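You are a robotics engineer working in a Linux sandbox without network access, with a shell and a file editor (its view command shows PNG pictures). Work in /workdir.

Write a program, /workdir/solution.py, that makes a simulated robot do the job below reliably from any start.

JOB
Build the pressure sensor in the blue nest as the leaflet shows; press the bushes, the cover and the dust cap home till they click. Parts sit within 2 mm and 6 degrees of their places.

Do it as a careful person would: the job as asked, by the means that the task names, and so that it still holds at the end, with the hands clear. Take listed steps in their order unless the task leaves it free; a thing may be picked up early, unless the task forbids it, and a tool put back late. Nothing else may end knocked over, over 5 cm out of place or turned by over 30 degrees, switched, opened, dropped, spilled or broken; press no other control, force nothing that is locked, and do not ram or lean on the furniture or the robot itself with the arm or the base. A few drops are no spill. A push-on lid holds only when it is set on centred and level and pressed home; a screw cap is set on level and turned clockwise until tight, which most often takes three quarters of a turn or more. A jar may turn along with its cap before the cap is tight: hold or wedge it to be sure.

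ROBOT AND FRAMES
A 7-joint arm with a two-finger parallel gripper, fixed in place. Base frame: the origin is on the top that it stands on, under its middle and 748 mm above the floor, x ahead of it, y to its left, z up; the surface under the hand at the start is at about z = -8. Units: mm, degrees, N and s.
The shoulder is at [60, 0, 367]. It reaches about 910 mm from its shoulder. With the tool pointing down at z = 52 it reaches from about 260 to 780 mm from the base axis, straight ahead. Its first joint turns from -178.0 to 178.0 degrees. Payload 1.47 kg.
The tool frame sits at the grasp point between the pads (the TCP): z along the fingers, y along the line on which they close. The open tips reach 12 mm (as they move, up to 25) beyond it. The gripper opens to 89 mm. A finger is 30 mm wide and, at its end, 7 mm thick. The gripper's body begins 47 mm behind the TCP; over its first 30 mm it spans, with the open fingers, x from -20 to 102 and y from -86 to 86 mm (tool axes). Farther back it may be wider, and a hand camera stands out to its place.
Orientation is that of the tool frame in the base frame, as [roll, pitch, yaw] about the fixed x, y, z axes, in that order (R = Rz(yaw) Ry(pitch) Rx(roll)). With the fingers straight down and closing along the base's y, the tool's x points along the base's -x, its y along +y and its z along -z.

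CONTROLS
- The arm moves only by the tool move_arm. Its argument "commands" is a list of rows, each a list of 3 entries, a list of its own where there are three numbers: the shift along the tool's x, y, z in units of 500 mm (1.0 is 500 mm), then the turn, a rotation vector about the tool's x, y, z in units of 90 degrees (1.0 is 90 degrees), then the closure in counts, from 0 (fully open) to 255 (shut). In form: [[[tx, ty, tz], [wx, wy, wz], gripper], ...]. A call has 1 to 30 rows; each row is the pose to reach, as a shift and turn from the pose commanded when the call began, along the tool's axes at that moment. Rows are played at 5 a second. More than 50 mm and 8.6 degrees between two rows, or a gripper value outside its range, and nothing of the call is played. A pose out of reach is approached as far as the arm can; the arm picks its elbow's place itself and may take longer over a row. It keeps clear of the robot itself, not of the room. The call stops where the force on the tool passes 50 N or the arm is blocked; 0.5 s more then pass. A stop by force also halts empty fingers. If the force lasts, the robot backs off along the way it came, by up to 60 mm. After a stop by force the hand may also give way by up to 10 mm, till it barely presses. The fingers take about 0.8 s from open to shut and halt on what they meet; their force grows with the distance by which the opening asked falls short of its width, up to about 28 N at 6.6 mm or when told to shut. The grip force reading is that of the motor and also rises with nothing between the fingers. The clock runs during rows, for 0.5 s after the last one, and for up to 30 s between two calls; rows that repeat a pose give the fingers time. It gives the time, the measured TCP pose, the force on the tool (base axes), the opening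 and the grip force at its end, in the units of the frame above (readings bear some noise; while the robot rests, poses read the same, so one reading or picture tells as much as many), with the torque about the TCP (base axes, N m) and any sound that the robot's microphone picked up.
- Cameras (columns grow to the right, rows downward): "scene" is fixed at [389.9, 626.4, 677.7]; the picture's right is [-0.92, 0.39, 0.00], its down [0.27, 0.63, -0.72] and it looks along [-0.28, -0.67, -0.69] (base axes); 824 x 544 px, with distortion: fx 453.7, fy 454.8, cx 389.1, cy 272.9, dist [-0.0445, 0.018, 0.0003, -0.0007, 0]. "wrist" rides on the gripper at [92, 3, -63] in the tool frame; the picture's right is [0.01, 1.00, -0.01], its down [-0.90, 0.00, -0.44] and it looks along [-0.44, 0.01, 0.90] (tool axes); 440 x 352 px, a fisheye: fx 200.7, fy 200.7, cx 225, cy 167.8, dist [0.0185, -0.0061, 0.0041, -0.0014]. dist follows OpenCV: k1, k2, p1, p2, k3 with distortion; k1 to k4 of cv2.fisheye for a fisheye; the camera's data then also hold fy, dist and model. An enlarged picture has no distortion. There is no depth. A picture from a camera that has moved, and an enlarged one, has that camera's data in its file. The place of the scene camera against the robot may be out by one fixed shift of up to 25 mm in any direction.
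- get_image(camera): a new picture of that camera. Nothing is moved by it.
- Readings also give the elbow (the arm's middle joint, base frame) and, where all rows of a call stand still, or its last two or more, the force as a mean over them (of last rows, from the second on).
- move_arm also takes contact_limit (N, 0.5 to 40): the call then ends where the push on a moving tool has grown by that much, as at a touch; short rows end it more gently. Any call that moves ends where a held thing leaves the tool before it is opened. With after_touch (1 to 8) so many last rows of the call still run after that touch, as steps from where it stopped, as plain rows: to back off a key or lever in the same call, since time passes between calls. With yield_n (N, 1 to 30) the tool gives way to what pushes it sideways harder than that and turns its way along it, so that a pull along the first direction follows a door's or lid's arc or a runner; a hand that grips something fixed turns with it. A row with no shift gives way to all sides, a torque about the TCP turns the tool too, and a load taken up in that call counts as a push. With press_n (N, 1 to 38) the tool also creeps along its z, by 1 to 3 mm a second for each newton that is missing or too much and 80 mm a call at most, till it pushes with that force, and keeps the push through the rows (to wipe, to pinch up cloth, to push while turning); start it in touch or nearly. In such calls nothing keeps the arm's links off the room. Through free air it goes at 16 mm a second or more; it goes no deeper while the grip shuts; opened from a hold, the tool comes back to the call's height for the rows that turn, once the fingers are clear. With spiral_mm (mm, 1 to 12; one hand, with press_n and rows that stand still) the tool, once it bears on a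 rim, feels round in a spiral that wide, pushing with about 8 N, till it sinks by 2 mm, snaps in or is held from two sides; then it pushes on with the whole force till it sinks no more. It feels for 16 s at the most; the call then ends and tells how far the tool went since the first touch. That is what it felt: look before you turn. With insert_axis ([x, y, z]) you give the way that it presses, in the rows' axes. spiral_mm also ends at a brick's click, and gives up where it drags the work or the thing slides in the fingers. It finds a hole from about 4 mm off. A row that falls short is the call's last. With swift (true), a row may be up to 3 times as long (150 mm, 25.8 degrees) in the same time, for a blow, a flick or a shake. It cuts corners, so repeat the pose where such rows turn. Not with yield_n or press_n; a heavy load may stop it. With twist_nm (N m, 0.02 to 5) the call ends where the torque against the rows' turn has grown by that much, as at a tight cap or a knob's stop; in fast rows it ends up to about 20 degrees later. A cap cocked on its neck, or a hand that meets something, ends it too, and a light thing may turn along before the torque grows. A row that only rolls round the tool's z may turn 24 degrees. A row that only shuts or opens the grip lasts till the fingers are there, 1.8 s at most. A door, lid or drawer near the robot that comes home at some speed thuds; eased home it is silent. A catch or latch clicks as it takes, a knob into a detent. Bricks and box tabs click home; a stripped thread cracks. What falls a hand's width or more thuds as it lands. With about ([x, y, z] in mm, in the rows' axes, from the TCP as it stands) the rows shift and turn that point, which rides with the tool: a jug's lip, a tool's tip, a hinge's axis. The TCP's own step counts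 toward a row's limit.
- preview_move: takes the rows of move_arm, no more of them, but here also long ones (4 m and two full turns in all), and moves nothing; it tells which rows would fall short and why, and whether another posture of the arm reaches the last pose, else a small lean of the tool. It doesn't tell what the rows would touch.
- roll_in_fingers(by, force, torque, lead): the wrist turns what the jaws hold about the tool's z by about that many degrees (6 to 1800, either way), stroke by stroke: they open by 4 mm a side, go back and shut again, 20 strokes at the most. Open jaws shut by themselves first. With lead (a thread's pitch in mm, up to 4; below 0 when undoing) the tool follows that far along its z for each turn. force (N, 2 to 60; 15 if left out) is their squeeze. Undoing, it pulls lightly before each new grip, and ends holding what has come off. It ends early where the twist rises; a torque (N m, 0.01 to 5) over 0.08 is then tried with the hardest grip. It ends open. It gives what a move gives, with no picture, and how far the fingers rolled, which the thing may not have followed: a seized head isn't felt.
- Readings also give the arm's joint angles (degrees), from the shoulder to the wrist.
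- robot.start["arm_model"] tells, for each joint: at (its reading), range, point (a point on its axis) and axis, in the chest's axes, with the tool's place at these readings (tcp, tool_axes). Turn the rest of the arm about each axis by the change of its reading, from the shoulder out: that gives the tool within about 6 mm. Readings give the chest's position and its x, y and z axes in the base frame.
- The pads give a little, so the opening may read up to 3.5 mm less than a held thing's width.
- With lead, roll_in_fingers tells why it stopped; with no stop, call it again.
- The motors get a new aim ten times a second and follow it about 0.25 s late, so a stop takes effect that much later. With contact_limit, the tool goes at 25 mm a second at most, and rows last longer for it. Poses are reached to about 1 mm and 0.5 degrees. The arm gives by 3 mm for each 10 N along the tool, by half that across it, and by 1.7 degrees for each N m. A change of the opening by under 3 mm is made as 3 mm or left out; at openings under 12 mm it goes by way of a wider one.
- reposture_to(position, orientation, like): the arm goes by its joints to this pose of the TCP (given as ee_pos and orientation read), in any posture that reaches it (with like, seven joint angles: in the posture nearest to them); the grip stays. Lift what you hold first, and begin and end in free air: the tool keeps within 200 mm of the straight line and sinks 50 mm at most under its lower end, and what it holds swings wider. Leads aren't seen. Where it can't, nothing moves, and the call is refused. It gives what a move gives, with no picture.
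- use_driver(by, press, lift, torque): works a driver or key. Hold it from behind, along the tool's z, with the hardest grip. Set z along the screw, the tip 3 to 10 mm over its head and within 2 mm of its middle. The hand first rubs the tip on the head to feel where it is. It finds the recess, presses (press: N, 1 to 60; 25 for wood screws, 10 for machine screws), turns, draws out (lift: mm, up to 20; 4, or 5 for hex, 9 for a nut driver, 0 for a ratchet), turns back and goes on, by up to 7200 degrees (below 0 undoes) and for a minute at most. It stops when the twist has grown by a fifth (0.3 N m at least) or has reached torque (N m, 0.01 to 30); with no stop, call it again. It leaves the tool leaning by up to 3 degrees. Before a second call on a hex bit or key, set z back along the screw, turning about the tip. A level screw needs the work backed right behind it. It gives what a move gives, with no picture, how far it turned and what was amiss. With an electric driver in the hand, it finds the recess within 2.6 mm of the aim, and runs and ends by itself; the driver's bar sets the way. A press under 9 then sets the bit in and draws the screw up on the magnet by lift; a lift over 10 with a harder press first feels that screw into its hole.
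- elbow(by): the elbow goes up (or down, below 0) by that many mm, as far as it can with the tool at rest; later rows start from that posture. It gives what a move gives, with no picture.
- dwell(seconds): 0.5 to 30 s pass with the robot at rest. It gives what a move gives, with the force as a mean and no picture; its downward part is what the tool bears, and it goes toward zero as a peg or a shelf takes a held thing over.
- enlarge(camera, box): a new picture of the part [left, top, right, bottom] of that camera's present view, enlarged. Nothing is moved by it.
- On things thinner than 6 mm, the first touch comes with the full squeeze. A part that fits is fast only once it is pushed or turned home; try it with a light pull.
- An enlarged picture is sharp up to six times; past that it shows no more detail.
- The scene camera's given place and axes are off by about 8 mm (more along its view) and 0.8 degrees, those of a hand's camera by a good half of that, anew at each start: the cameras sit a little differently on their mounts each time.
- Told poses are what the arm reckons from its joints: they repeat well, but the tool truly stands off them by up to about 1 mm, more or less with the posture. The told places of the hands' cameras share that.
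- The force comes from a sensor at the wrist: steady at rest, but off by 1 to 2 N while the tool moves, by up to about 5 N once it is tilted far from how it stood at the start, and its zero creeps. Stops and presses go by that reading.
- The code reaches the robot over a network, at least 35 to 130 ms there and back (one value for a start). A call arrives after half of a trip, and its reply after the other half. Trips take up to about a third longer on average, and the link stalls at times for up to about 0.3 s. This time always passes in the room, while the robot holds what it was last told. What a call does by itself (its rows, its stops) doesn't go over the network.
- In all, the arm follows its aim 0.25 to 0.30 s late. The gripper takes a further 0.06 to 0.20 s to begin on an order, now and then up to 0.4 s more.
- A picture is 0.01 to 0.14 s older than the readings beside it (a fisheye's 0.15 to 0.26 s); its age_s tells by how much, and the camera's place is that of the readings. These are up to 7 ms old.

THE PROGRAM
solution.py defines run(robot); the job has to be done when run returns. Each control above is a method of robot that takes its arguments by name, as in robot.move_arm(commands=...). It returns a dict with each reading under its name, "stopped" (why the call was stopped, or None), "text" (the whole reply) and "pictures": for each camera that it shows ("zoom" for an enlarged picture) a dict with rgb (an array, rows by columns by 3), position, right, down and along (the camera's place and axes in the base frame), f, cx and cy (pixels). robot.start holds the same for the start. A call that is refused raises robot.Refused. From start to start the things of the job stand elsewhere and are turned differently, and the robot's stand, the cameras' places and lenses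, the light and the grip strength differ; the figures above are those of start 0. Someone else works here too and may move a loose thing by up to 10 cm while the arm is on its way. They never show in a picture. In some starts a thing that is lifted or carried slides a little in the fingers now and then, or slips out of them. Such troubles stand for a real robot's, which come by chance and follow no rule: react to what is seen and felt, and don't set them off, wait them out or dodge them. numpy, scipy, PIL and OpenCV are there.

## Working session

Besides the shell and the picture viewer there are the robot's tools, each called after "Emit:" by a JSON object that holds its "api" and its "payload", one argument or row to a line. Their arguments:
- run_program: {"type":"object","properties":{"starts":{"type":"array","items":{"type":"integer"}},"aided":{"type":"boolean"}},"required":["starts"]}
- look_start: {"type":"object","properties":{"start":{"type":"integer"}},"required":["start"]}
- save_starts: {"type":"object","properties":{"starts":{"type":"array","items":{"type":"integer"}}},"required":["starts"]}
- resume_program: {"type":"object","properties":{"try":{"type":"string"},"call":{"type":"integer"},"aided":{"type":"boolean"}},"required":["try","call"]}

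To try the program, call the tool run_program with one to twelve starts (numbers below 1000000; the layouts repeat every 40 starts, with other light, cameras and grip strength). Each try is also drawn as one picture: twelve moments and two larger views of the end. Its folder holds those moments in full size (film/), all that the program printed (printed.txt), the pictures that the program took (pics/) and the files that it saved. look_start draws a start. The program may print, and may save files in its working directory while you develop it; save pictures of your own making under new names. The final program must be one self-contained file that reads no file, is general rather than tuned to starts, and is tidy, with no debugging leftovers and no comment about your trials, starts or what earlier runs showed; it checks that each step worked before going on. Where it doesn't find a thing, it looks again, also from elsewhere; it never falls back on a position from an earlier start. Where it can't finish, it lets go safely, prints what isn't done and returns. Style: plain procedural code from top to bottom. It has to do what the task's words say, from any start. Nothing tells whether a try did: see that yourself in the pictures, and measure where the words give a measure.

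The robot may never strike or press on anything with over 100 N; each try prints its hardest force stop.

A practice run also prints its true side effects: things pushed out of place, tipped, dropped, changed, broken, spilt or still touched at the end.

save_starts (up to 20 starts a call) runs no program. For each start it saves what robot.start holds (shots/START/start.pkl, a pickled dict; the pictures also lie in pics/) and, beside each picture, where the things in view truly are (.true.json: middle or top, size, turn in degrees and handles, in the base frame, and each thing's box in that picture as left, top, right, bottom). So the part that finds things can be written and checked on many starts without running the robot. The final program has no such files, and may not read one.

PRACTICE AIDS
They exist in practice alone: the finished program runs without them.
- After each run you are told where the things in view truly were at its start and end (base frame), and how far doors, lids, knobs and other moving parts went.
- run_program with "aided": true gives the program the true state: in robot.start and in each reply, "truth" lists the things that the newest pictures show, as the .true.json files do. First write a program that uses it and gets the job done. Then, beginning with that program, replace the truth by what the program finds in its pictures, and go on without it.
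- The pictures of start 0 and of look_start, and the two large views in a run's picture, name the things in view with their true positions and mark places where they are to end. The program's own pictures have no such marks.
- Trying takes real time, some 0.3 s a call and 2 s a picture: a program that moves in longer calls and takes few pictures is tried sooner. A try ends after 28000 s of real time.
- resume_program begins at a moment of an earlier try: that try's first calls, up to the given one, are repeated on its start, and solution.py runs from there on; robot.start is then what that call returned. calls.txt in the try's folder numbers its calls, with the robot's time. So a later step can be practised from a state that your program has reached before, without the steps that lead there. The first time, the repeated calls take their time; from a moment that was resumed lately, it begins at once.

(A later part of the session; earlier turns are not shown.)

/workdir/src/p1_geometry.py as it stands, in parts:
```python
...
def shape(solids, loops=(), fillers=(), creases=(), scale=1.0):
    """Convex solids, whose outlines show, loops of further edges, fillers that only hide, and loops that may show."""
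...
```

View /workdir/runs/084_start3041/film.png

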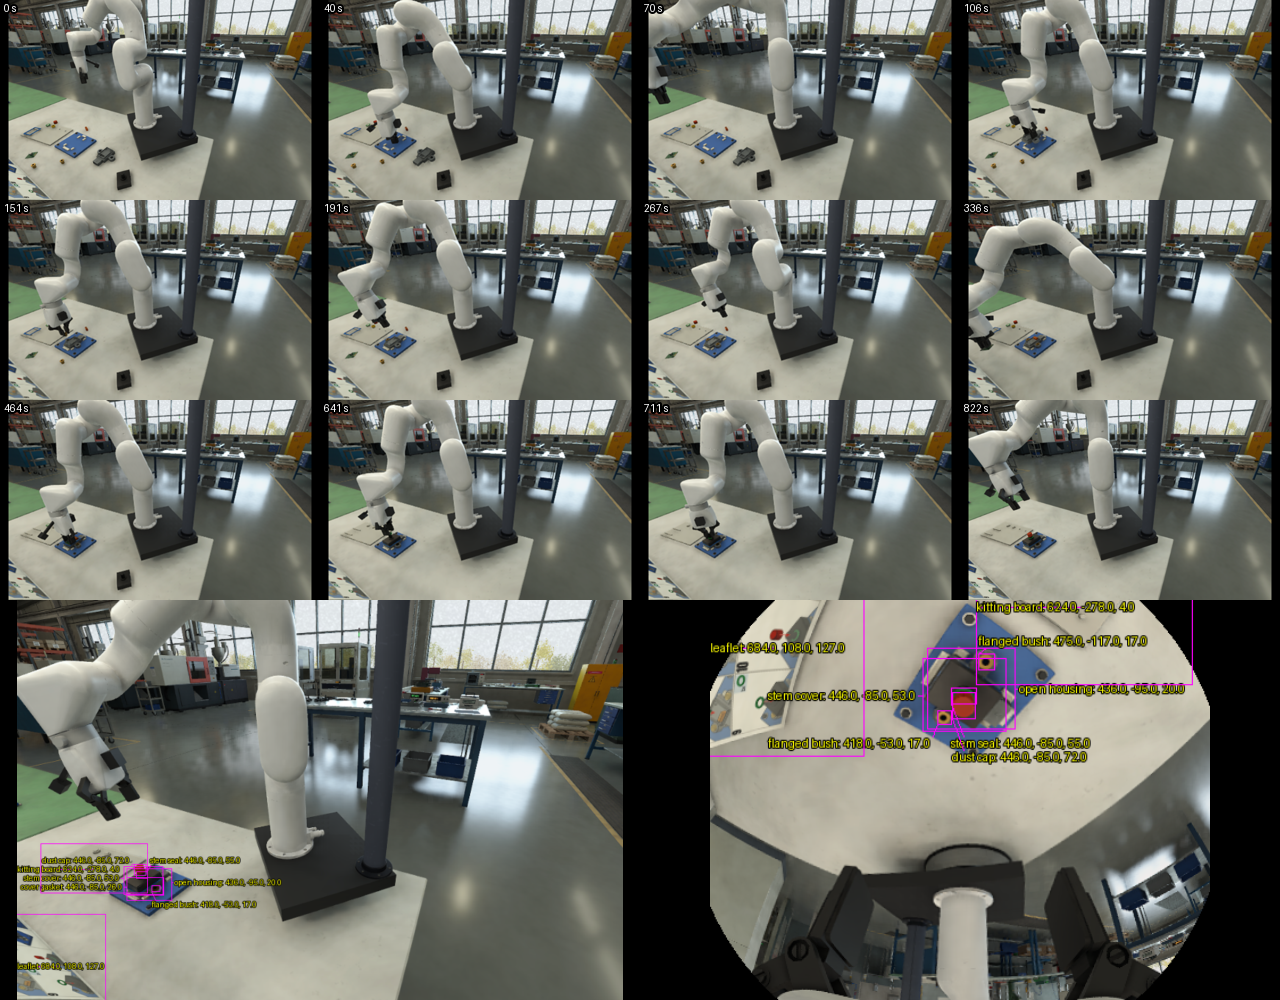

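```bash
cd /workdir && for d in runs/083_*; do echo $d $(ls $d/pics | wc -l) $(ls -t --full-time $d/pics | sed -n 2p | awk '{print $7}') $(wc -c < $d/printed.txt); done; ls runs/084_start3041; ls runs/084_start3041/pics | wc -l; head -20 runs/084_start3041/calls.txt
```

```text
runs/083_start3000 52 00:00:00.000000000 0
runs/083_start3003 54 00:00:00.000000000 0
runs/083_start3007 64 00:00:00.000000000 0
runs/083_start3010 68 00:00:00.000000000 0
runs/083_start3013 68 00:00:00.000000000 0
runs/083_start3016 56 00:00:00.000000000 0
runs/083_start3020 56 00:00:00.000000000 0
runs/083_start3023 54 00:00:00.000000000 0
runs/083_start3027 76 00:00:00.000000000 0
runs/083_start3030 52 00:00:00.000000000 0
runs/083_start3034 52 00:00:00.000000000 0
runs/083_start3038 54 00:00:00.000000000 0
calls.txt
film
film.png
pics
printed.txt
solution.py
232
1 1.1 s move_arm
2 4.4 s reposture_to
3 5.2 s move_arm
4 5.3 s get_image
5 5.5 s enlarge
6 5.6 s enlarge
7 9.3 s reposture_to
8 10.2 s move_arm
9 10.3 s get_image
10 12.3 s reposture_to
11 13.1 s move_arm
12 13.2 s enlarge
13 17.0 s reposture_to
14 17.9 s move_arm
15 17.9 s enlarge
16 20.7 s reposture_to
17 21.5 s move_arm
18 21.6 s enlarge
19 26.2 s reposture_to
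20 27.0 s move_arm
```

Emit:
{"api": "run_program", "payload": {
  "starts": [3043,3047,3050,3053,3056,3060,3063,3067,3070,3074,3078]
}}

```text
start 3043: the program ran to its end; ended at 824 s after 541 calls; force stops 0; side effects: none; picture: runs/085_start3043/film.png
truly, at the start (base frame, mm): open housing middle [333.0, 357.0, 6.0], turned 43.0 degrees; contact block middle [451.0, 376.0, 3.0], turned 143.0 degrees; circuit board middle [561.0, 387.0, 1.0], turned 166.0 degrees; gel ring middle [572.0, 209.0, 13.0], turned -7.0 degrees; cover gasket middle [667.0, 273.0, 11.0], turned -19.0 degrees; stem seal middle [624.0, 202.0, 11.0], turned -5.0 degrees; stem cover middle [171.0, 224.0, 17.0], turned -96.0 degrees; flanged bush middle [621.0, 35.0, 2.0], turned -76.0 degrees; flanged bush middle [792.0, 189.0, 2.0], turned -27.0 degrees; dust cap middle [561.0, 53.0, 1.0], turned -175.0 degrees; leaflet middle [355.0, 583.0, 126.0], turned -10.0 degrees
truly, at the end (base frame, mm): open housing middle [334.0, 239.0, 19.0], turned -1.0 degrees; cover gasket middle [334.0, 253.0, 25.0], turned 0.0 degrees; stem seal middle [335.0, 253.0, 53.0], turned 25.0 degrees; stem cover middle [334.0, 253.0, 52.0], turned -1.0 degrees; flanged bush middle [377.0, 253.0, 16.0], turned -75.0 degrees; flanged bush middle [292.0, 253.0, 16.0], turned -40.0 degrees; dust cap middle [334.0, 253.0, 71.0], turned -130.0 degrees; kitting board middle [575.0, 253.0, 2.0], turned -7.0 degrees; leaflet middle [355.0, 583.0, 126.0], turned -10.0 degrees
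The sensor is built.

start 3047: the program ran to its end; ended at 927 s after 610 calls; force stops 0; side effects: none; picture: runs/085_start3047/film.png
truly, at the start (base frame, mm): open housing middle [267.0, 420.0, 12.0], turned -98.0 degrees; contact block middle [409.0, 395.0, 9.0], turned -98.0 degrees; circuit board middle [693.0, 141.0, 7.0], turned 33.0 degrees; gel ring middle [597.0, 245.0, 19.0], turned -5.0 degrees; cover gasket middle [679.0, 314.0, 17.0], turned 13.0 degrees; stem seal middle [647.0, 240.0, 17.0], turned 155.0 degrees; stem cover middle [190.0, 244.0, 23.0], turned -100.0 degrees; flanged bush middle [607.0, 385.0, 8.0], turned 120.0 degrees; flanged bush middle [665.0, 18.0, 8.0], turned 26.0 degrees; dust cap middle [768.0, 436.0, 8.0], turned 7.0 degrees; kitting board middle [599.0, 287.0, 9.0], turned -5.0 degrees
truly, at the end (base frame, mm): open housing middle [355.0, 253.0, 24.0], turned -2.0 degrees; cover gasket middle [355.0, 265.0, 30.0], turned -2.0 degrees; stem seal middle [356.0, 265.0, 57.0], turned -177.0 degrees; stem cover middle [355.0, 266.0, 55.0], turned 178.0 degrees; flanged bush middle [315.0, 267.0, 22.0], turned 88.0 degrees; flanged bush middle [396.0, 265.0, 22.0], turned 22.0 degrees; dust cap middle [355.0, 266.0, 74.0], turned 9.0 degrees; kitting board middle [599.0, 288.0, 9.0], turned -5.0 degrees; leaflet middle [407.0, 604.0, 132.0], turned 3.0 degrees
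The sensor is built.

start 3050: the program ran to its end; ended at 864 s after 579 calls; force stops 0; side effects: none; picture: runs/085_start3050/film.png
truly, at the start (base frame, mm): open housing middle [250.0, 152.0, 9.0], turned 47.0 degrees; contact block middle [406.0, -223.0, 6.0], turned -27.0 degrees; circuit board middle [469.0, 120.0, 4.0], turned -141.0 degrees; gel ring middle [593.0, -147.0, 16.0], turned -59.0 degrees; cover gasket middle [704.0, -175.0, 14.0], turned -43.0 degrees; stem seal middle [620.0, -191.0, 14.0], turned -75.0 degrees; stem cover middle [286.0, 340.0, 20.0], turned 115.0 degrees; flanged bush middle [375.0, 144.0, 5.0], turned -82.0 degrees; flanged bush middle [461.0, -250.0, 5.0], turned -86.0 degrees; dust cap middle [535.0, -75.0, 13.0], turned -35.0 degrees; kitting board middle [629.0, -122.0, 5.0], turned -59.0 degrees
truly, at the end (base frame, mm): open housing middle [395.0, -14.0, 22.0], turned -47.0 degrees; cover gasket middle [405.0, -5.0, 27.0], turned -47.0 degrees; stem seal middle [405.0, -4.0, 55.0], turned -61.0 degrees; stem cover middle [405.0, -5.0, 53.0], turned 133.0 degrees; flanged bush middle [376.0, 26.0, 19.0], turned -158.0 degrees; flanged bush middle [433.0, -35.0, 19.0], turned -100.0 degrees; dust cap middle [405.0, -5.0, 72.0], turned -62.0 degrees; kitting board middle [629.0, -122.0, 5.0], turned -59.0 degrees; leaflet middle [671.0, 239.0, 129.0], turned -42.0 degrees
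The sensor is built.

start 3053: the program ran to its end; ended at 1306 s after 698 calls; force stops 0; side effects: none; picture: runs/085_start3053/film.png
truly, at the start (base frame, mm): open housing middle [186.0, 314.0, 6.0], turned -15.0 degrees; contact block middle [737.0, 344.0, 3.0], turned -75.0 degrees; circuit board middle [509.0, 62.0, 1.0], turned -74.0 degrees; gel ring middle [569.0, 160.0, 12.0], turned 1.0 degrees; cover gasket middle [638.0, 231.0, 11.0], turned 25.0 degrees; stem seal middle [616.0, 161.0, 11.0], turned 9.0 degrees; stem cover middle [54.0, 308.0, 16.0], turned 73.0 degrees; flanged bush middle [676.0, 172.0, 10.0], turned 70.0 degrees; flanged bush middle [600.0, 342.0, 2.0], turned 108.0 degrees; dust cap middle [712.0, 164.0, 2.0], turned 34.0 degrees; leaflet middle [435.0, 579.0, 127.0], turned -7.0 degrees; kitting board middle [566.0, 199.0, 3.0], turned 1.0 degrees
truly, at the end (base frame, mm): open housing middle [355.0, 237.0, 18.0], turned -6.0 degrees; cover gasket middle [356.0, 250.0, 23.0], turned -6.0 degrees; stem seal middle [356.0, 249.0, 48.0], turned 32.0 degrees; stem cover middle [356.0, 250.0, 47.0], turned -6.0 degrees; flanged bush middle [394.0, 246.0, 15.0], turned 50.0 degrees; flanged bush middle [318.0, 254.0, 15.0], turned 62.0 degrees; dust cap middle [356.0, 250.0, 64.0], turned 57.0 degrees; kitting board middle [566.0, 199.0, 3.0], turned 1.0 degrees; leaflet middle [435.0, 579.0, 127.0], turned -7.0 degrees
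The sensor is built.

start 3056: the program ran to its end; ended at 882 s after 570 calls; force stops 0; side effects: none; picture: runs/085_start3056/film.png
truly, at the start (base frame, mm): open housing middle [314.0, 78.0, 5.0], turned 75.0 degrees; contact block middle [395.0, 339.0, 2.0], turned 175.0 degrees; circuit board middle [599.0, 112.0, 8.0], turned -78.0 degrees; gel ring middle [617.0, 70.0, 12.0], turned -13.0 degrees; cover gasket middle [712.0, 123.0, 10.0], turned 162.0 degrees; stem seal middle [667.0, 58.0, 10.0], turned 163.0 degrees; stem cover middle [245.0, 351.0, 16.0], turned 17.0 degrees; flanged bush middle [588.0, 266.0, 1.0], turned -19.0 degrees; flanged bush middle [400.0, 384.0, 1.0], turned 83.0 degrees; dust cap middle [728.0, 263.0, 1.0], turned 3.0 degrees; kitting board middle [624.0, 113.0, 2.0], turned -13.0 degrees
truly, at the end (base frame, mm): open housing middle [350.0, 224.0, 18.0], turned -7.0 degrees; cover gasket middle [352.0, 238.0, 23.0], turned 173.0 degrees; stem seal middle [352.0, 237.0, 51.0], turned -159.0 degrees; stem cover middle [352.0, 238.0, 49.0], turned -6.0 degrees; flanged bush middle [393.0, 233.0, 15.0], turned -45.0 degrees; flanged bush middle [311.0, 242.0, 15.0], turned 48.0 degrees; dust cap middle [352.0, 238.0, 68.0], turned 26.0 degrees; leaflet middle [316.0, 549.0, 125.0], turned -1.0 degrees; kitting board middle [625.0, 113.0, 2.0], turned -13.0 degrees
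The sensor is built.

start 3060: the program ran to its end; ended at 896 s after 594 calls; force stops 0; side effects: none; picture: runs/085_start3060/film.png
truly, at the start (base frame, mm): open housing middle [166.0, 763.0, 10.0], turned -94.0 degrees; contact block middle [116.0, 303.0, 15.0], turned 15.0 degrees; circuit board middle [217.0, 340.0, 13.0], turned -79.0 degrees; gel ring middle [168.0, 201.0, 17.0], turned -67.0 degrees; cover gasket middle [267.0, 162.0, 15.0], turned 114.0 degrees; stem seal middle [188.0, 154.0, 15.0], turned -67.0 degrees; stem cover middle [336.0, 565.0, 21.0], turned -75.0 degrees; flanged bush middle [125.0, 622.0, 6.0], turned -50.0 degrees; flanged bush middle [444.0, 323.0, 6.0], turned 111.0 degrees; dust cap middle [60.0, 232.0, 6.0], turned -98.0 degrees; kitting board middle [207.0, 220.0, 7.0], turned -67.0 degrees
truly, at the end (base frame, mm): open housing middle [200.0, 509.0, 22.0], turned -86.0 degrees; cover gasket middle [213.0, 511.0, 28.0], turned 94.0 degrees; stem seal middle [214.0, 511.0, 56.0], turned -3.0 degrees; stem cover middle [213.0, 510.0, 54.0], turned -86.0 degrees; flanged bush middle [210.0, 551.0, 20.0], turned -44.0 degrees; flanged bush middle [216.0, 470.0, 20.0], turned 158.0 degrees; dust cap middle [213.0, 510.0, 72.0], turned -108.0 degrees; kitting board middle [207.0, 220.0, 7.0], turned -67.0 degrees; leaflet middle [536.0, 587.0, 130.0], turned -72.0 degrees
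The sensor is built.

start 3063: the program ran to its end; ended at 924 s after 583 calls; force stops 1, the hardest at 50 N; side effects: none; picture: runs/085_start3063/film.png
truly, at the start (base frame, mm): open housing middle [549.0, -229.0, 6.0], turned -162.0 degrees; contact block middle [-52.0, -289.0, 2.0], turned 124.0 degrees; circuit board middle [312.0, -370.0, 1.0], turned -134.0 degrees; gel ring middle [116.0, -282.0, 12.0], turned 172.0 degrees; cover gasket middle [34.0, -337.0, 10.0], turned -166.0 degrees; stem seal middle [69.0, -276.0, 10.0], turned 6.0 degrees; stem cover middle [657.0, -382.0, 16.0], turned 141.0 degrees; flanged bush middle [414.0, -94.0, 2.0], turned -29.0 degrees; flanged bush middle [343.0, -103.0, 2.0], turned -76.0 degrees; dust cap middle [210.0, -113.0, 1.0], turned 179.0 degrees; leaflet middle [346.0, -622.0, 126.0], turned 177.0 degrees; kitting board middle [112.0, -322.0, 2.0], turned 172.0 degrees
truly, at the end (base frame, mm): open housing middle [381.0, -245.0, 17.0], turned 176.0 degrees; cover gasket middle [381.0, -257.0, 22.0], turned -5.0 degrees; stem seal middle [381.0, -258.0, 48.0], turned 61.0 degrees; stem cover middle [381.0, -257.0, 46.0], turned 176.0 degrees; flanged bush middle [418.0, -260.0, 14.0], turned -32.0 degrees; flanged bush middle [343.0, -254.0, 14.0], turned -66.0 degrees; dust cap middle [381.0, -257.0, 63.0], turned 175.0 degrees; kitting board middle [112.0, -322.0, 2.0], turned 172.0 degrees; leaflet middle [346.0, -622.0, 126.0], turned 177.0 degrees
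The sensor is built.

start 3067: the program ran to its end; ended at 774 s after 552 calls; force stops 0; side effects: none; picture: runs/085_start3067/film.png
truly, at the start (base frame, mm): open housing middle [300.0, -109.0, 10.0], turned -103.0 degrees; contact block middle [394.0, -294.0, 6.0], turned 75.0 degrees; circuit board middle [359.0, -355.0, 4.0], turned -174.0 degrees; gel ring middle [181.0, -512.0, 17.0], turned -107.0 degrees; cover gasket middle [232.0, -616.0, 15.0], turned 57.0 degrees; stem seal middle [166.0, -562.0, 15.0], turned -126.0 degrees; stem cover middle [284.0, 104.0, 21.0], turned 149.0 degrees; flanged bush middle [149.0, -227.0, 6.0], turned 78.0 degrees; flanged bush middle [371.0, -417.0, 6.0], turned 134.0 degrees; dust cap middle [36.0, -341.0, 5.0], turned 122.0 degrees; kitting board middle [224.0, -523.0, 6.0], turned -107.0 degrees; leaflet middle [582.0, -345.0, 129.0], turned -103.0 degrees
truly, at the end (base frame, mm): open housing middle [238.0, -251.0, 22.0], turned -93.0 degrees; cover gasket middle [251.0, -251.0, 28.0], turned 87.0 degrees; stem seal middle [252.0, -252.0, 57.0], turned -98.0 degrees; stem cover middle [252.0, -252.0, 55.0], turned 87.0 degrees; flanged bush middle [254.0, -210.0, 19.0], turned 75.0 degrees; flanged bush middle [250.0, -294.0, 19.0], turned 106.0 degrees; dust cap middle [252.0, -252.0, 74.0], turned 165.0 degrees; kitting board middle [225.0, -525.0, 6.0], turned -106.0 degrees; leaflet middle [582.0, -345.0, 129.0], turned -103.0 degrees
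The sensor is built.

start 3070: the program ran to its end; ended at 857 s after 561 calls; force stops 0; side effects: none; picture: runs/085_start3070/film.png
truly, at the start (base frame, mm): open housing middle [238.0, 378.0, 7.0], turned 73.0 degrees; contact block middle [342.0, 364.0, 4.0], turned 85.0 degrees; circuit board middle [528.0, 269.0, 10.0], turned -139.0 degrees; gel ring middle [651.0, 222.0, 13.0], turned 17.0 degrees; cover gasket middle [709.0, 310.0, 11.0], turned 33.0 degrees; stem seal middle [697.0, 236.0, 12.0], turned -147.0 degrees; stem cover middle [180.0, 284.0, 17.0], turned -166.0 degrees; flanged bush middle [399.0, 376.0, 3.0], turned -9.0 degrees; flanged bush middle [481.0, 51.0, 3.0], turned 102.0 degrees; dust cap middle [548.0, 426.0, 2.0], turned -175.0 degrees
truly, at the end (base frame, mm): open housing middle [360.0, 248.0, 19.0], turned -4.0 degrees; cover gasket middle [361.0, 261.0, 24.0], turned -4.0 degrees; stem seal middle [361.0, 261.0, 51.0], turned -128.0 degrees; stem cover middle [361.0, 261.0, 49.0], turned 176.0 degrees; flanged bush middle [321.0, 264.0, 16.0], turned -57.0 degrees; flanged bush middle [401.0, 258.0, 16.0], turned 96.0 degrees; dust cap middle [361.0, 261.0, 67.0], turned -84.0 degrees; leaflet middle [436.0, 587.0, 127.0], turned -3.0 degrees; kitting board middle [636.0, 261.0, 3.0], turned 17.0 degrees
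The sensor is built.

start 3074: the program ran to its end; ended at 891 s after 548 calls; force stops 0; side effects: none; picture: runs/085_start3074/film.png
truly, at the start (base frame, mm): open housing middle [245.0, -154.0, 11.0], turned -123.0 degrees; contact block middle [310.0, -255.0, 8.0], turned 3.0 degrees; circuit board middle [-2.0, -459.0, 6.0], turned -84.0 degrees; gel ring middle [90.0, -568.0, 17.0], turned -99.0 degrees; cover gasket middle [146.0, -650.0, 16.0], turned 95.0 degrees; stem seal middle [83.0, -616.0, 16.0], turned -91.0 degrees; stem cover middle [206.0, -13.0, 21.0], turned 129.0 degrees; flanged bush middle [296.0, -363.0, 7.0], turned 120.0 degrees; flanged bush middle [263.0, -568.0, 7.0], turned 28.0 degrees; dust cap middle [230.0, -748.0, 7.0], turned -45.0 degrees; leaflet middle [481.0, -469.0, 132.0], turned -106.0 degrees
truly, at the end (base frame, mm): open housing middle [177.0, -308.0, 23.0], turned -97.0 degrees; cover gasket middle [189.0, -310.0, 28.0], turned 83.0 degrees; stem seal middle [190.0, -309.0, 55.0], turned -68.0 degrees; stem cover middle [190.0, -310.0, 53.0], turned 83.0 degrees; flanged bush middle [194.0, -271.0, 20.0], turned 86.0 degrees; flanged bush middle [185.0, -349.0, 20.0], turned 18.0 degrees; dust cap middle [190.0, -310.0, 70.0], turned -37.0 degrees; leaflet middle [481.0, -469.0, 132.0], turned -106.0 degrees; kitting board middle [131.0, -572.0, 8.0], turned -99.0 degrees
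The sensor is built.

start 3078: the program ran to its end; ended at 856 s after 559 calls; force stops 0; side effects: none; picture: runs/085_start3078/film.png
truly, at the start (base frame, mm): open housing middle [292.0, 366.0, 4.0], turned -150.0 degrees; contact block middle [435.0, 317.0, 1.0], turned 137.0 degrees; circuit board middle [496.0, 422.0, -1.0], turned 95.0 degrees; gel ring middle [625.0, 209.0, 11.0], turned 11.0 degrees; cover gasket middle [683.0, 294.0, 9.0], turned -177.0 degrees; stem seal middle [673.0, 218.0, 9.0], turned 172.0 degrees; stem cover middle [120.0, 256.0, 15.0], turned -145.0 degrees; flanged bush middle [435.0, 79.0, 1.0], turned 52.0 degrees; flanged bush middle [628.0, 74.0, 1.0], turned -29.0 degrees; dust cap middle [488.0, 50.0, 0.0], turned 53.0 degrees; leaflet middle [445.0, 568.0, 125.0], turned -2.0 degrees
truly, at the end (base frame, mm): open housing middle [352.0, 223.0, 16.0], turned -3.0 degrees; cover gasket middle [352.0, 235.0, 22.0], turned 178.0 degrees; stem seal middle [353.0, 235.0, 48.0], turned -160.0 degrees; stem cover middle [353.0, 235.0, 46.0], turned 178.0 degrees; flanged bush middle [314.0, 237.0, 13.0], turned 26.0 degrees; flanged bush middle [392.0, 233.0, 13.0], turned -47.0 degrees; dust cap middle [353.0, 235.0, 64.0], turned 96.0 degrees; kitting board middle [616.0, 249.0, 1.0], turned 11.0 degrees; leaflet middle [445.0, 568.0, 125.0], turned -2.0 degrees
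The sensor is built.
```

```bash
cd /workdir && cat dev/sh.py; for d in runs/084_* runs/085_*; do echo $d $(ls $d/pics/*.png | wc -l) $(cat $d/printed.txt); done; grep -v "s move_arm$\|s enlarge$\|s reposture_to$\|s get_image$\|preview" runs/085_start3063/calls.txt | head; ls runs/085_start3063/pics | head -8; cat runs/085_start3063/pics/$(ls runs/085_start3063/pics | grep json | tail -1)
```

```text
# usage: sh.py run ids... [-k scale] [-n cols] [-raw]
exec(open('/workdir/dev/off.py').read())
a=sys.argv[2:]; k=1; n=4; raw='-raw' in a
if raw: a.remove('-raw')
if '-k' in a: i=a.index('-k'); k=float(a[i+1]); del a[i:i+2]
if '-n' in a: i=a.index('-n'); n=int(a[i+1]); del a[i:i+2]
P=load(runs(sys.argv[1])[0]); ims=[]
for i in a:
    if ':' in i: P=load(runs(i.split(':')[0])[0]); i=i.split(':')[1]
    p=prep(P[int(i)]); th=[]
    if 'fit' in p and not raw: th=[(shape_of(p['fit'][0]),p['fit'][1])]
    oth=[p['hand']]+[(shape_of(n_),M) for n_,M in p['at'].items() if th and n_ not in(p['fit'][0],'tray')]
    ims.append(over(p,th,k,'%s %s c%d'%(i,p['tag'],p['call']),others=oth))
save(ims,min(n,len(ims)))
runs/084_start3041 116 The sensor is built.
runs/085_start3043 116 The sensor is built.
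runs/085_start3047 127 The sensor is built.
runs/085_start3050 123 The sensor is built.
runs/085_start3053 148 The sensor is built.
runs/085_start3056 122 The sensor is built.
runs/085_start3060 123 The sensor is built.
runs/085_start3063 118 The sensor is built.
runs/085_start3067 117 The sensor is built.
runs/085_start3070 116 The sensor is built.
runs/085_start3074 117 The sensor is built.
runs/085_start3078 122 The sensor is built.
000_scene.json
000_scene.png
000_wrist.json
000_wrist.png
005_wrist.json
005_wrist.png
006_zoom.json
006_zoom.png
{"position": [440.2, -309.4, 211.8], "right": [-0.6655, -0.7431, 0.0703], "down": [-0.5062, 0.5186, 0.6891], "along": [-0.5485, 0.4229, -0.7213], "f": 805.0, "cx": 244.9, "cy": 441.8, "age_s": 0.218}
```

```bash
cd /workdir && cat src/p6*.py | grep -v '# DEV$' | tail -330
```

```text
            pose = S["at"].pop(name)
            S.update({"held": name, "grasp": inv(S["tool"]) @ pose, "grip width": width})
            S["grasp"][1, 3] = grasp[1, 3]
            if name == "seal" and not squashed() and not in_nest(pose) and lean(pose) < 3:
                S["stand"] = pose
        else:
            ease_off(unloaded)
            open_to(opening)
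    if not S["held"] or glide(raised(S["aim"], 11), 4):
        glide(raised(backed(tool, LIFT - 11), 11), 12)
    return bool(S["held"])


def let_go():
    """Opens the fingers a little and draws them up and away."""
    name, width = S["held"], max(S["grip width"], S["width"])
    S["at"][name], S["held"] = S["tool"] @ S["grasp"], None
    if name == "gasket":
        # The inner finger is close to the board's sensing cell, and must not take the board along as it rises.
        open_to(width + 5)
        glide(S["aim"] @ frame((0, -2 * np.sign(S["grasp"][1, 3]), 0)))
    else:
        open_to(width + 6.5)
    glide(raised(S["aim"], 10), 4)
    glide(raised(S["aim"], LIFT - 10))


def put_away():
    """Lowers whatever is still held onto what is under it, and lets go."""
    if S["held"]:
        glide(raised(S["aim"], S["table"] - S["aim"][2, 3]), 4, contact_limit=4)
        let_go()


def squashed():
    return S["held"] in RUBBER and S["width"] < S["grip width"] - 2


def held_shape():
    """The shape of the held part; a rubber ring is as narrow as the fingers have made it."""
    if not squashed():
        return shape_of(S["held"])
    squash = np.diag([1, (S["width"] + 0.6) / S["grip width"], 1, 1])
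    return joined([(shape_of(S["held"]), inv(S["grasp"]) @ squash @ S["grasp"])])


def see_held():
    """Fits the held part's pose in the tool to a picture, also where it has slid or swung.  True if it fits."""
    form = held_shape()
    picture = snap(moved(S["tool"] @ S["grasp"], form["middle"]), 0.6 * form["size"] + 8)
    tool = picture["hand"][1]
    pinch = tool @ frame((0, 0, fingertip(S["width"]) - 4))

    def shifted(pose, by):
        return pinch @ frame(by[:3], by[3:]) @ inv(pinch) @ pose

    def fitted(pose, spread, reaches):
        view = (picture, form, functools.partial(shifted, pose), [picture["hand"]])
        return shifted(pose, adjust([view], spread, reaches))

    def best_near(pose, spread):
        fits = [fitted(shifted(pose, (x, y, 0, 0, 0, 0)), spread, (4, 3, 2))
                for x in (-1.2, 0, 1.2) for y in (-0.8, 0, 0.8)]
        return max(fits + [fitted(pose, spread, (14, 10, 6, 4, 3, 2))], key=lambda fit: evidence(picture, form, fit))

    before = tool @ S["grasp"]
    pose = best_near(before, (1, 0.5, 0.3, 0.5, 1, 1))
    guesses = [shifted(before, (0, 0, z, 0, turn, 0)) for z in range(-9, 13, 3) for turn in range(-25, 26, 5)]
    slide = inv(pinch) @ match(picture, form, guesses, 16, (2, 2, 2, 2, 2, 2))[1] @ inv(before) @ pinch
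    slid = best_near(shifted(before, (slide[0, 3], 0, slide[2, 3], 0, turn_of(slide)[1], 0)), (1, 0.5, 1, 0.5, 1.5, 1))
    if evidence(picture, form, slid) > 1.15 * evidence(picture, form, pose) and not squashed():
        pose = slid
    share = likeness(picture, form, pose)
    fits = share > (0.62 if S["held"] == "seal" else 0.45)
    if fits:
        S["grasp"] = inv(tool) @ pose
    return fits


def see_seat(name, seat):
    """The seat as it is seen from here, next to the held part, by a fit of all that it belongs to."""
    names = S["done"] if STEPS[name][0] in ("housing", "board") else STEPS[name][:1]
    pose = S["at"][names[0]]
    form = joined([(shape_of(other), inv(pose) @ S["at"][other]) for other in names])
    others = neighbours(*names) + [(shape_of(name), S["tool"] @ S["grasp"])] * bool(S["held"])
    picture = snap(moved(seat, (0, 0, STEPS[name][2])), 0.5 * shape_of(name)["size"] + 32)
    seen = fit_upright(picture, form, pose, pose[2, 3], others)
    share = likeness(picture, form, seen, others)
    return seen @ inv(pose) @ seat if share > 0.3 else seat


def insert(name):
    """Sets the held part into its seat and lets go.  True if it went in."""
    entry, lowest, enough = np.multiply(STEPS[name][2:], S["scale"])
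    if squashed():
        # It cannot enter, but it springs back round and drops on as the fingers open.
        lowest, enough = entry + 1, entry + 3
    # Soft parts would be dragged by a search, and fingers on the block's ends would wedge in the housing.
    feeling = name not in STANDS and not (name == "block" and S["grip width"] > 15)
    _, seat = best_seat(name, S["grasp"], S["grip width"])
    if not travel(raised(seat @ inv(S["grasp"]), entry + 28)) or not holding():
        return False
    seen = see_held()
    if lean(seat @ inv(S["grasp"]) @ inv(S["aim"])) > 12 or best_seat(name, S["grasp"], S["grip width"])[0] == np.inf:
        return False
    glide(raised(seat @ inv(S["grasp"]), entry + 28))
    glide(raised(seat @ inv(S["grasp"]), entry + 4), 5, contact_limit=4)
    for x, y in ((0, 0), (0, 0), (1, 0), (-1, 0), (0, 1), (0, -1)):
        if not holding():
            return False
        seen = see_held() or seen
        tool = see_seat(name, seat) @ inv(S["grasp"]) @ frame((x, y, 0))
        # A part that cannot be made out in the fingers is gripped anew a few times before it is fitted by feel.
        if norm(turn_of(inv(S["aim"]) @ tool)) > 12 or not seen and len(S["tried"]) < 4:
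            break
        glide(raised(tool, entry + 2), contact_limit=4)
        glide(raised(tool, lowest), 1.2, contact_limit=3)
        if holding() and enough < S["tool"][2, 3] - tool[2, 3] < entry + 3 and feeling:
            play([S["aim"]] * 3, press_n=6, spiral_mm=2.5)
        if not holding():
            return False
        if S["tool"][2, 3] - tool[2, 3] < enough:
            let_go()
            S["at"][name] = seat
            return True
        glide(raised(S["aim"], max(entry + 4 + tool[2, 3] - S["aim"][2, 3], 4)), 3)
        S["aim"] = S["tool"].copy()
    glide(raised(S["aim"], 24))
    return False


def set_down(place):
    """Sets the held part down on the bench: at this place, or else wherever it can be done."""
    for _ in range(4):
        if not holding():
            return
        if place is not None:
            S["tried"].append(place @ inv(S["grasp"]))
            if travel(raised(S["tried"][-1], LIFT)) and holding():
                see_held()
                tool = place @ inv(S["grasp"])
                if glide(raised(tool, 30), contact_limit=4) and glide(raised(tool, 6), 4, contact_limit=4):
                    glide(raised(tool, 0 if squashed() else -8), 1.2, contact_limit=3)
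                if holding():
                    let_go()
                    search_anew(place[:3, 3])
        if holding():
            name, grasp, spots = S["held"], S["grasp"], free_spots(S["held"], S["tool"][:3, 3])
            place = next((place for angle in leans_of(name)
                          for place in places_for(name, grasp, S["grip width"] + 6, angle, spots)), None)


def drag_clear(name):
    """Draws a part that cannot be gripped where it lies toward the open, under the fingertips."""
    tool, shift = way_out(name) or (None, None)
    open_to(0)
    if tool is not None and travel(raised(tool, LIFT)):
        S["tried"].append(tool)
        if glide(raised(tool, 12), 4, contact_limit=4) and not glide(raised(tool, -6), 1.2, contact_limit=3):
            glide(raised(S["aim"], -1.2))
            glide(frame(shift) @ S["aim"], 3, contact_limit=15)
        glide(raised(S["aim"], LIFT), 6)


def square_up(name):
    """Nudges the gasket square over its seat between the fingers, across and lengthwise, without squeezing it."""
    seat = seats_of(name)[0]
    for width, height, headings in ((50.3 * S["scale"], 2, (90, -90)), (64.3 * S["scale"], 0.8, (0, 180))):
        tool = min((seat @ tool_frame(UP * (height + fingertip(width)), heading) for heading in headings),
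                   key=lambda tool: awkwardness(tool, width, surroundings(name)))
        open_to(width + 20)
        if not travel(raised(tool, 30)):
            return
        play([S["aim"]])
        if glide(see_seat(name, seat) @ inv(seat) @ tool, 2, contact_limit=3):
            for gap in (16, 12, 8, 4, 0):
                open_to(width + gap)
            # The fingers dip as they close, which can pin the gasket down; it slides on as they rise.
            glide(raised(S["aim"], 3), 0.4)
            open_to(width + 8)
        glide(raised(S["aim"], 30), 8)
    S["at"][name] = seat


def push(floor, most, clicking):
    """Pushes down, harder and harder, till there is a click or the tool bears firmly at the floor height."""
    outward = moved(spin(bearing(S["aim"][:3, 3] - SHOULDER)), (1, 0, 0))
    start, width, force = S["aim"].copy(), S["width"], 0.0
    for _ in range(50):
        firm = 14 + 10 * max(S["tool"][2, 3] - floor + 0.3, 0)
        if force > most - 2.5 or (S["seated"] if clicking else force > firm):
            break
        start[2, 3] = S["aim"][2, 3] - GIVE_UP * 3
        play([frame(-GIVE_OUT * (force + 3) * outward) @ start] * 3)
        force = S["reply"]["ft_force"][2]
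        # Fingers that are forced apart beside the stem are wedging on something.
        if "limit" in str(S["reply"]["stopped"]) or width + 1.3 < S["width"] < 25:
            break
    if not clicking:
        S["seated"] = abs(S["tool"][2, 3] - floor + 0.5) < 1.5
    glide(raised(S["tool"], 0.6), 2)
    if S["reply"]["ft_force"][2] > 2:
        ease_off()


def stiffness(tool):
    """What it costs that the arm is folded so tightly that it would not cushion the end of a click."""
    joints = posture(tool)
    return 0 if joints is None else 2 * max(joints[3] - 168, 0)


def press(name):
    """Presses a part that has entered its seat down with the fingertips."""
    seat, pose, clicking = seats_of(name)[0], S["at"][name], kind_of(name) in CLICKING
    top = moved(inv(seat) @ pose, shape_of(name)["corners"])[:, 2].max()
    tipping = bearing(pose[:3, 2] if lean(pose) > 5 else seat[:3, 3] - SHOULDER)
    # On a cocked gasket the fingers go toward the high end, and close to the wall on the high side.
    bias = np.clip(12 * (inv(seat) @ pose)[:3, 2], -1, 1) * (1, -12, 0) * (name == "gasket")
    for height, opening, headings, most in PUSHES[kind_of(name)]:
        height, opening = height * S["scale"], opening * S["scale"]
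        if top < height - 3:
            continue
        tools = [fingertips_on(seat @ tool_frame(UP * height + bias, heading), tilt, opening)
                 for heading in headings for tilt in (0, 12, -12, 20, -20)]
        if name == "seal" and opening:
            # A ring can tip between two fingers, but not toward one of them.
            tools = [tool for tool in tools if abs(wrapped(bearing(tool[:3, 1]) - tipping, 180)) < 16]
        tool = min(tools, key=lambda tool: awkwardness(tool, opening, surroundings(name)) + 20 * slant(tool)
                   + clicking * stiffness(tool))
        clear = max(top, STEPS[name][2] * S["scale"] * bool(opening)) - height + 3
        S["tried"].append(tool)
        open_to(opening)
        if not travel(raised(tool, clear + 17)):
            return
        if glide(raised(tool, clear), 4, contact_limit=4):
            if opening:
                tool = see_seat(name, seat) @ inv(seat) @ tool
                glide(raised(tool, clear - 1))
            glide(raised(tool, -3), 1.2, contact_limit=3)
        push(tool[2, 3], most, clicking)
        open_to(opening and opening + 5)
        glide(raised(S["aim"], 12), 4)
        glide(raised(tool, clear + 20))
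    S["at"][name] = seat


# ---------------------------------------------------------------- the job

def assemble(name):
    """Does one step of the leaflet, looking after each move at what came of it.  True once the part is home."""
    kind, pressed, squared = kind_of(name), 0, False
    S.update(seated=False, tried=[])
    for _ in range(30):
        put_away()
        if not locate(name):
            return False
        seat, off = misfit(name)
        aside, above, askew = norm(off[:2, 3]), off[2, 3], norm(turn_of(off))
        home = aside < 2 and -2 < above < 1.4 and askew < 4
        sure = S["seated"] or pressed > 1 or not pressed and kind not in CLICKING
        if home and sure or S["seated"] and kind in CLICKING and max(aside, above) < 3:
            if kind in CLICKING and not S["seated"]:
                print("The " + name + " looks home and bore the full push, but no click was heard.")
            S["at"][name] = seat @ raised(levelled(off), -above)
            return True
        # A gasket with one long side right down cannot pass the wall on its other side.
        level = askew < (33 if kind == "seal" else 25) and (kind != "gasket" or abs(turn_of(off)[1]) < 10.5)
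        squared = kind == "gasket" and not squared and level and aside < 9 and (aside > 1 or askew > 7)
        if squared:
            square_up(name)
            continue
        if level and aside < 3 and above < STEPS[name][2] + 2 and pressed < 2:
            press(name)
            pressed += 1
            continue
        hold, place = plan_for(name) or (None, None)
        point, pressed = middle_of(name), 0
        if hold is None:
            drag_clear(name)
        if hold is None or not pick(name, hold):
            search_anew(point)
            continue
        S["seated"] = False
        if holding() and squashed():
            place = over_stand(place)
        if holding() and (place is not None or not insert(name)):
            set_down(place)
    return False


def build():
    """Does the job.  Gives what kept it from being finished, or None."""
    if not find_nest():
        return "the nest was not found"
    if not find_leaflet():
        return "the leaflet was not found"
    if not calibrate() and not calibrate():
        return "the nest could not be measured"
    search_bench(STEPS)
    find_tray()
    # The parts inside come up once more before the cover hides them, in case a later step has disturbed them.
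    names = list(STEPS)
    closing = names.index("cover")
    for name in names[:closing] + ["block", "board", "ring"] + names[closing:]:
        S["done"] = [other for other in S["done"] if other != name]
        if not assemble(name):
            return "the " + name + " could not be fitted"
        S["done"].append(name)
    return None


def withdraw():
    """Takes the empty hand up and clear."""
    put_away()
    travel(aloft(S["aim"], 260)[0])
    open_to(WIDE)


def run(robot):
    begin(robot)
    try:
        trouble = build()
    except Exception as error:
        trouble = "the work was broken off by " + repr(error)
    withdraw()
    if trouble:
        left = [name for name in STEPS if name not in S["done"]]
        print("Not done: %s. Still to be fitted: %s." % (trouble, ", ".join(left)))
    else:
        print("The sensor is built.")
```

```bash
cd /workdir && cat > dev/lastopen.py <<'EOF'
import glob, cv2, numpy as np, os
tiles=[]
for d in sorted(glob.glob('runs/084_*')+glob.glob('runs/085_*')):
    fs=sorted(glob.glob(d+'/pics/*_zoom.png')); sc=[]
    for f in fs:
        im=cv2.imread(f); h=cv2.cvtColor(cv2.GaussianBlur(im,(5,5),0),cv2.COLOR_BGR2HSV)
        sc.append(((h[...,0]>45)&(h[...,0]<88)&(h[...,1]>80)&(h[...,2]>30)).mean())
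    idx=[i for i,s in enumerate(sc) if s>0.045 and i<len(fs)-22]
    i=idx[-1]
    im=cv2.imread(fs[i]); im=cv2.resize(im,(400,int(400*im.shape[0]/im.shape[1])))
    t=np.zeros((400,400,3),np.uint8); t[:min(400,im.shape[0])]=im[:400]
    cv2.putText(t,d[-4:]+' '+os.path.basename(fs[i])[:3],(5,20),0,0.6,(0,255,255),2); tiles.append(t)
cv2.imwrite('view/open.png',np.vstack([np.hstack(tiles[i:i+4]) for i in range(0,12,4)]))
EOF
python3 dev/lastopen.py
```

```text
(no output)
```

View /workdir/view/open.png

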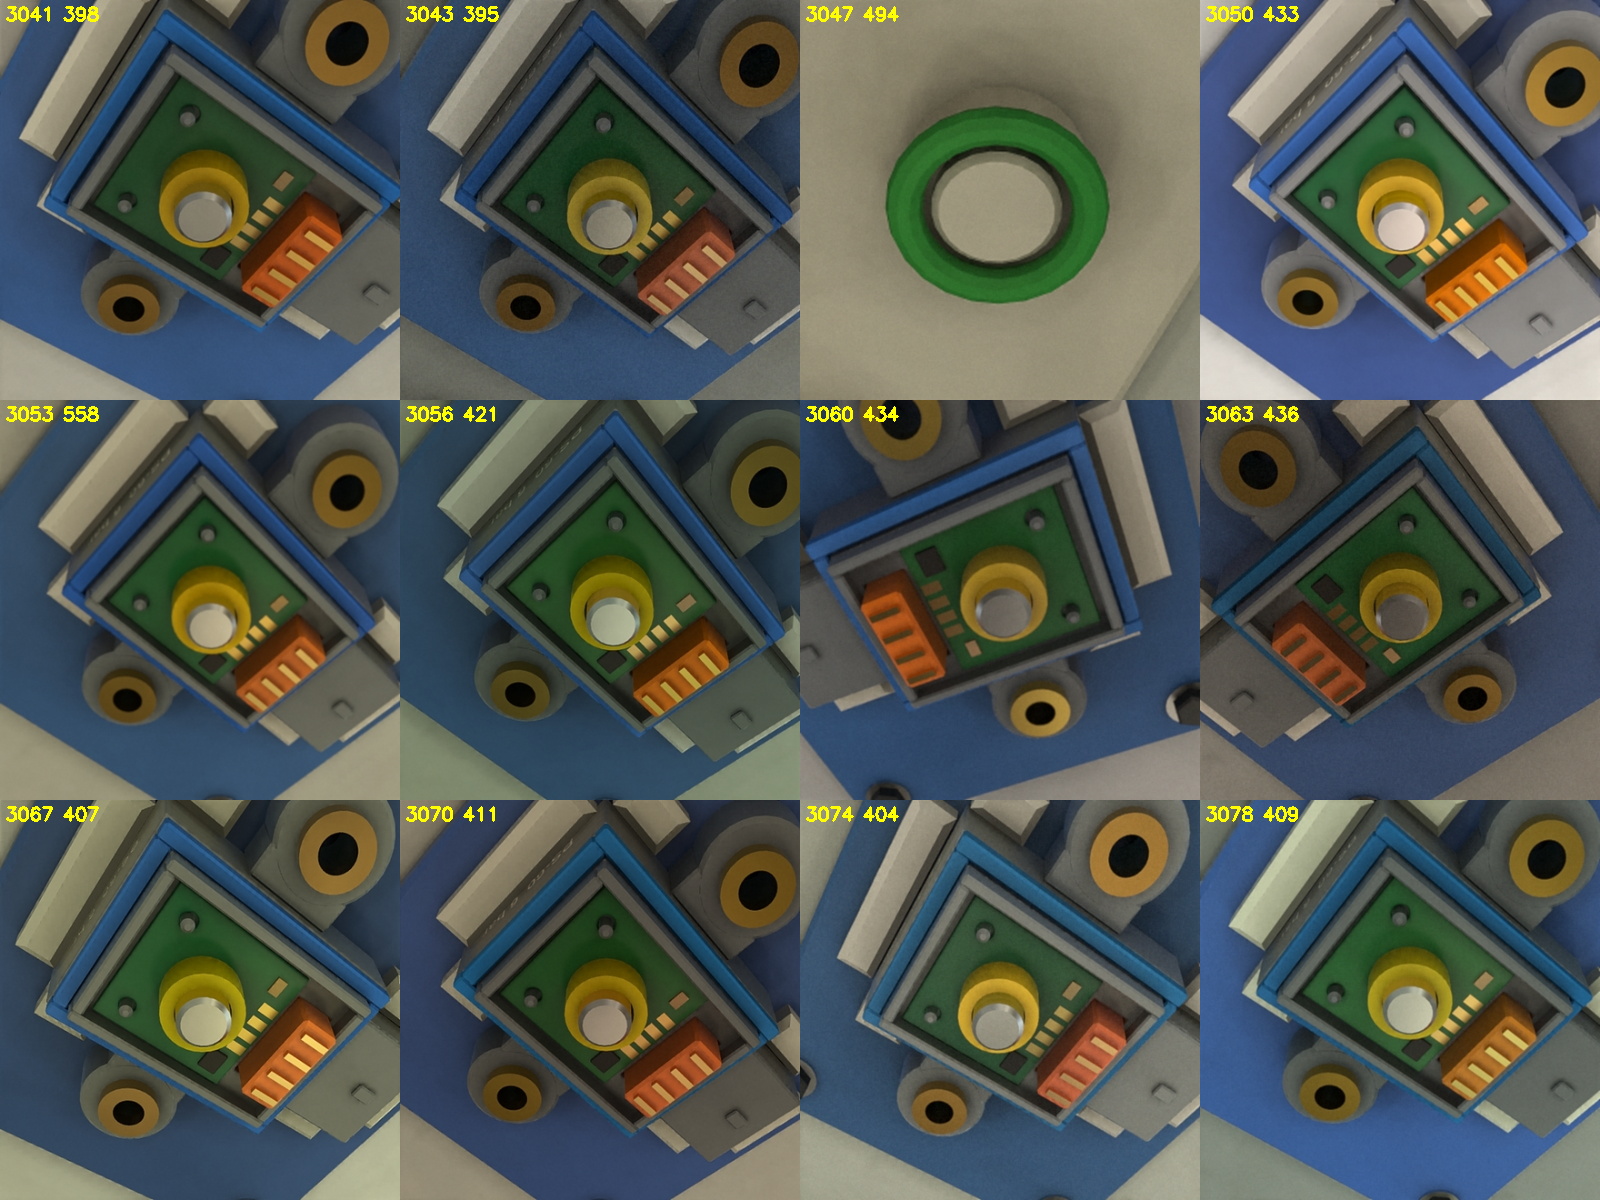

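```bash
cd /workdir && cat > dev/sheet.py <<'EOF'
import glob, cv2, numpy as np, os, sys
d=glob.glob('runs/'+sys.argv[1])[0]; fs=sorted(glob.glob(d+'/pics/*.png'))[int(sys.argv[3]):]; s=140; n=13
tiles=[]
for f in fs:
    t=cv2.resize(cv2.imread(f),(s,s),interpolation=cv2.INTER_AREA)
    cv2.putText(t,os.path.basename(f)[:3],(2,12),0,0.45,(0,255,255),1); tiles.append(t)
while len(tiles)%n: tiles.append(np.zeros((s,s,3),np.uint8))
cv2.imwrite(sys.argv[2],np.vstack([np.hstack(tiles[i:i+n]) for i in range(0,len(tiles),n)]))
EOF
python3 dev/sheet.py 085_start3047 view/a.png 22; python3 dev/sheet.py 085_start3053 view/b.png 22; python3 dev/sheet.py 085_start3063 view/c.png 22
```

```text
(no output)
```

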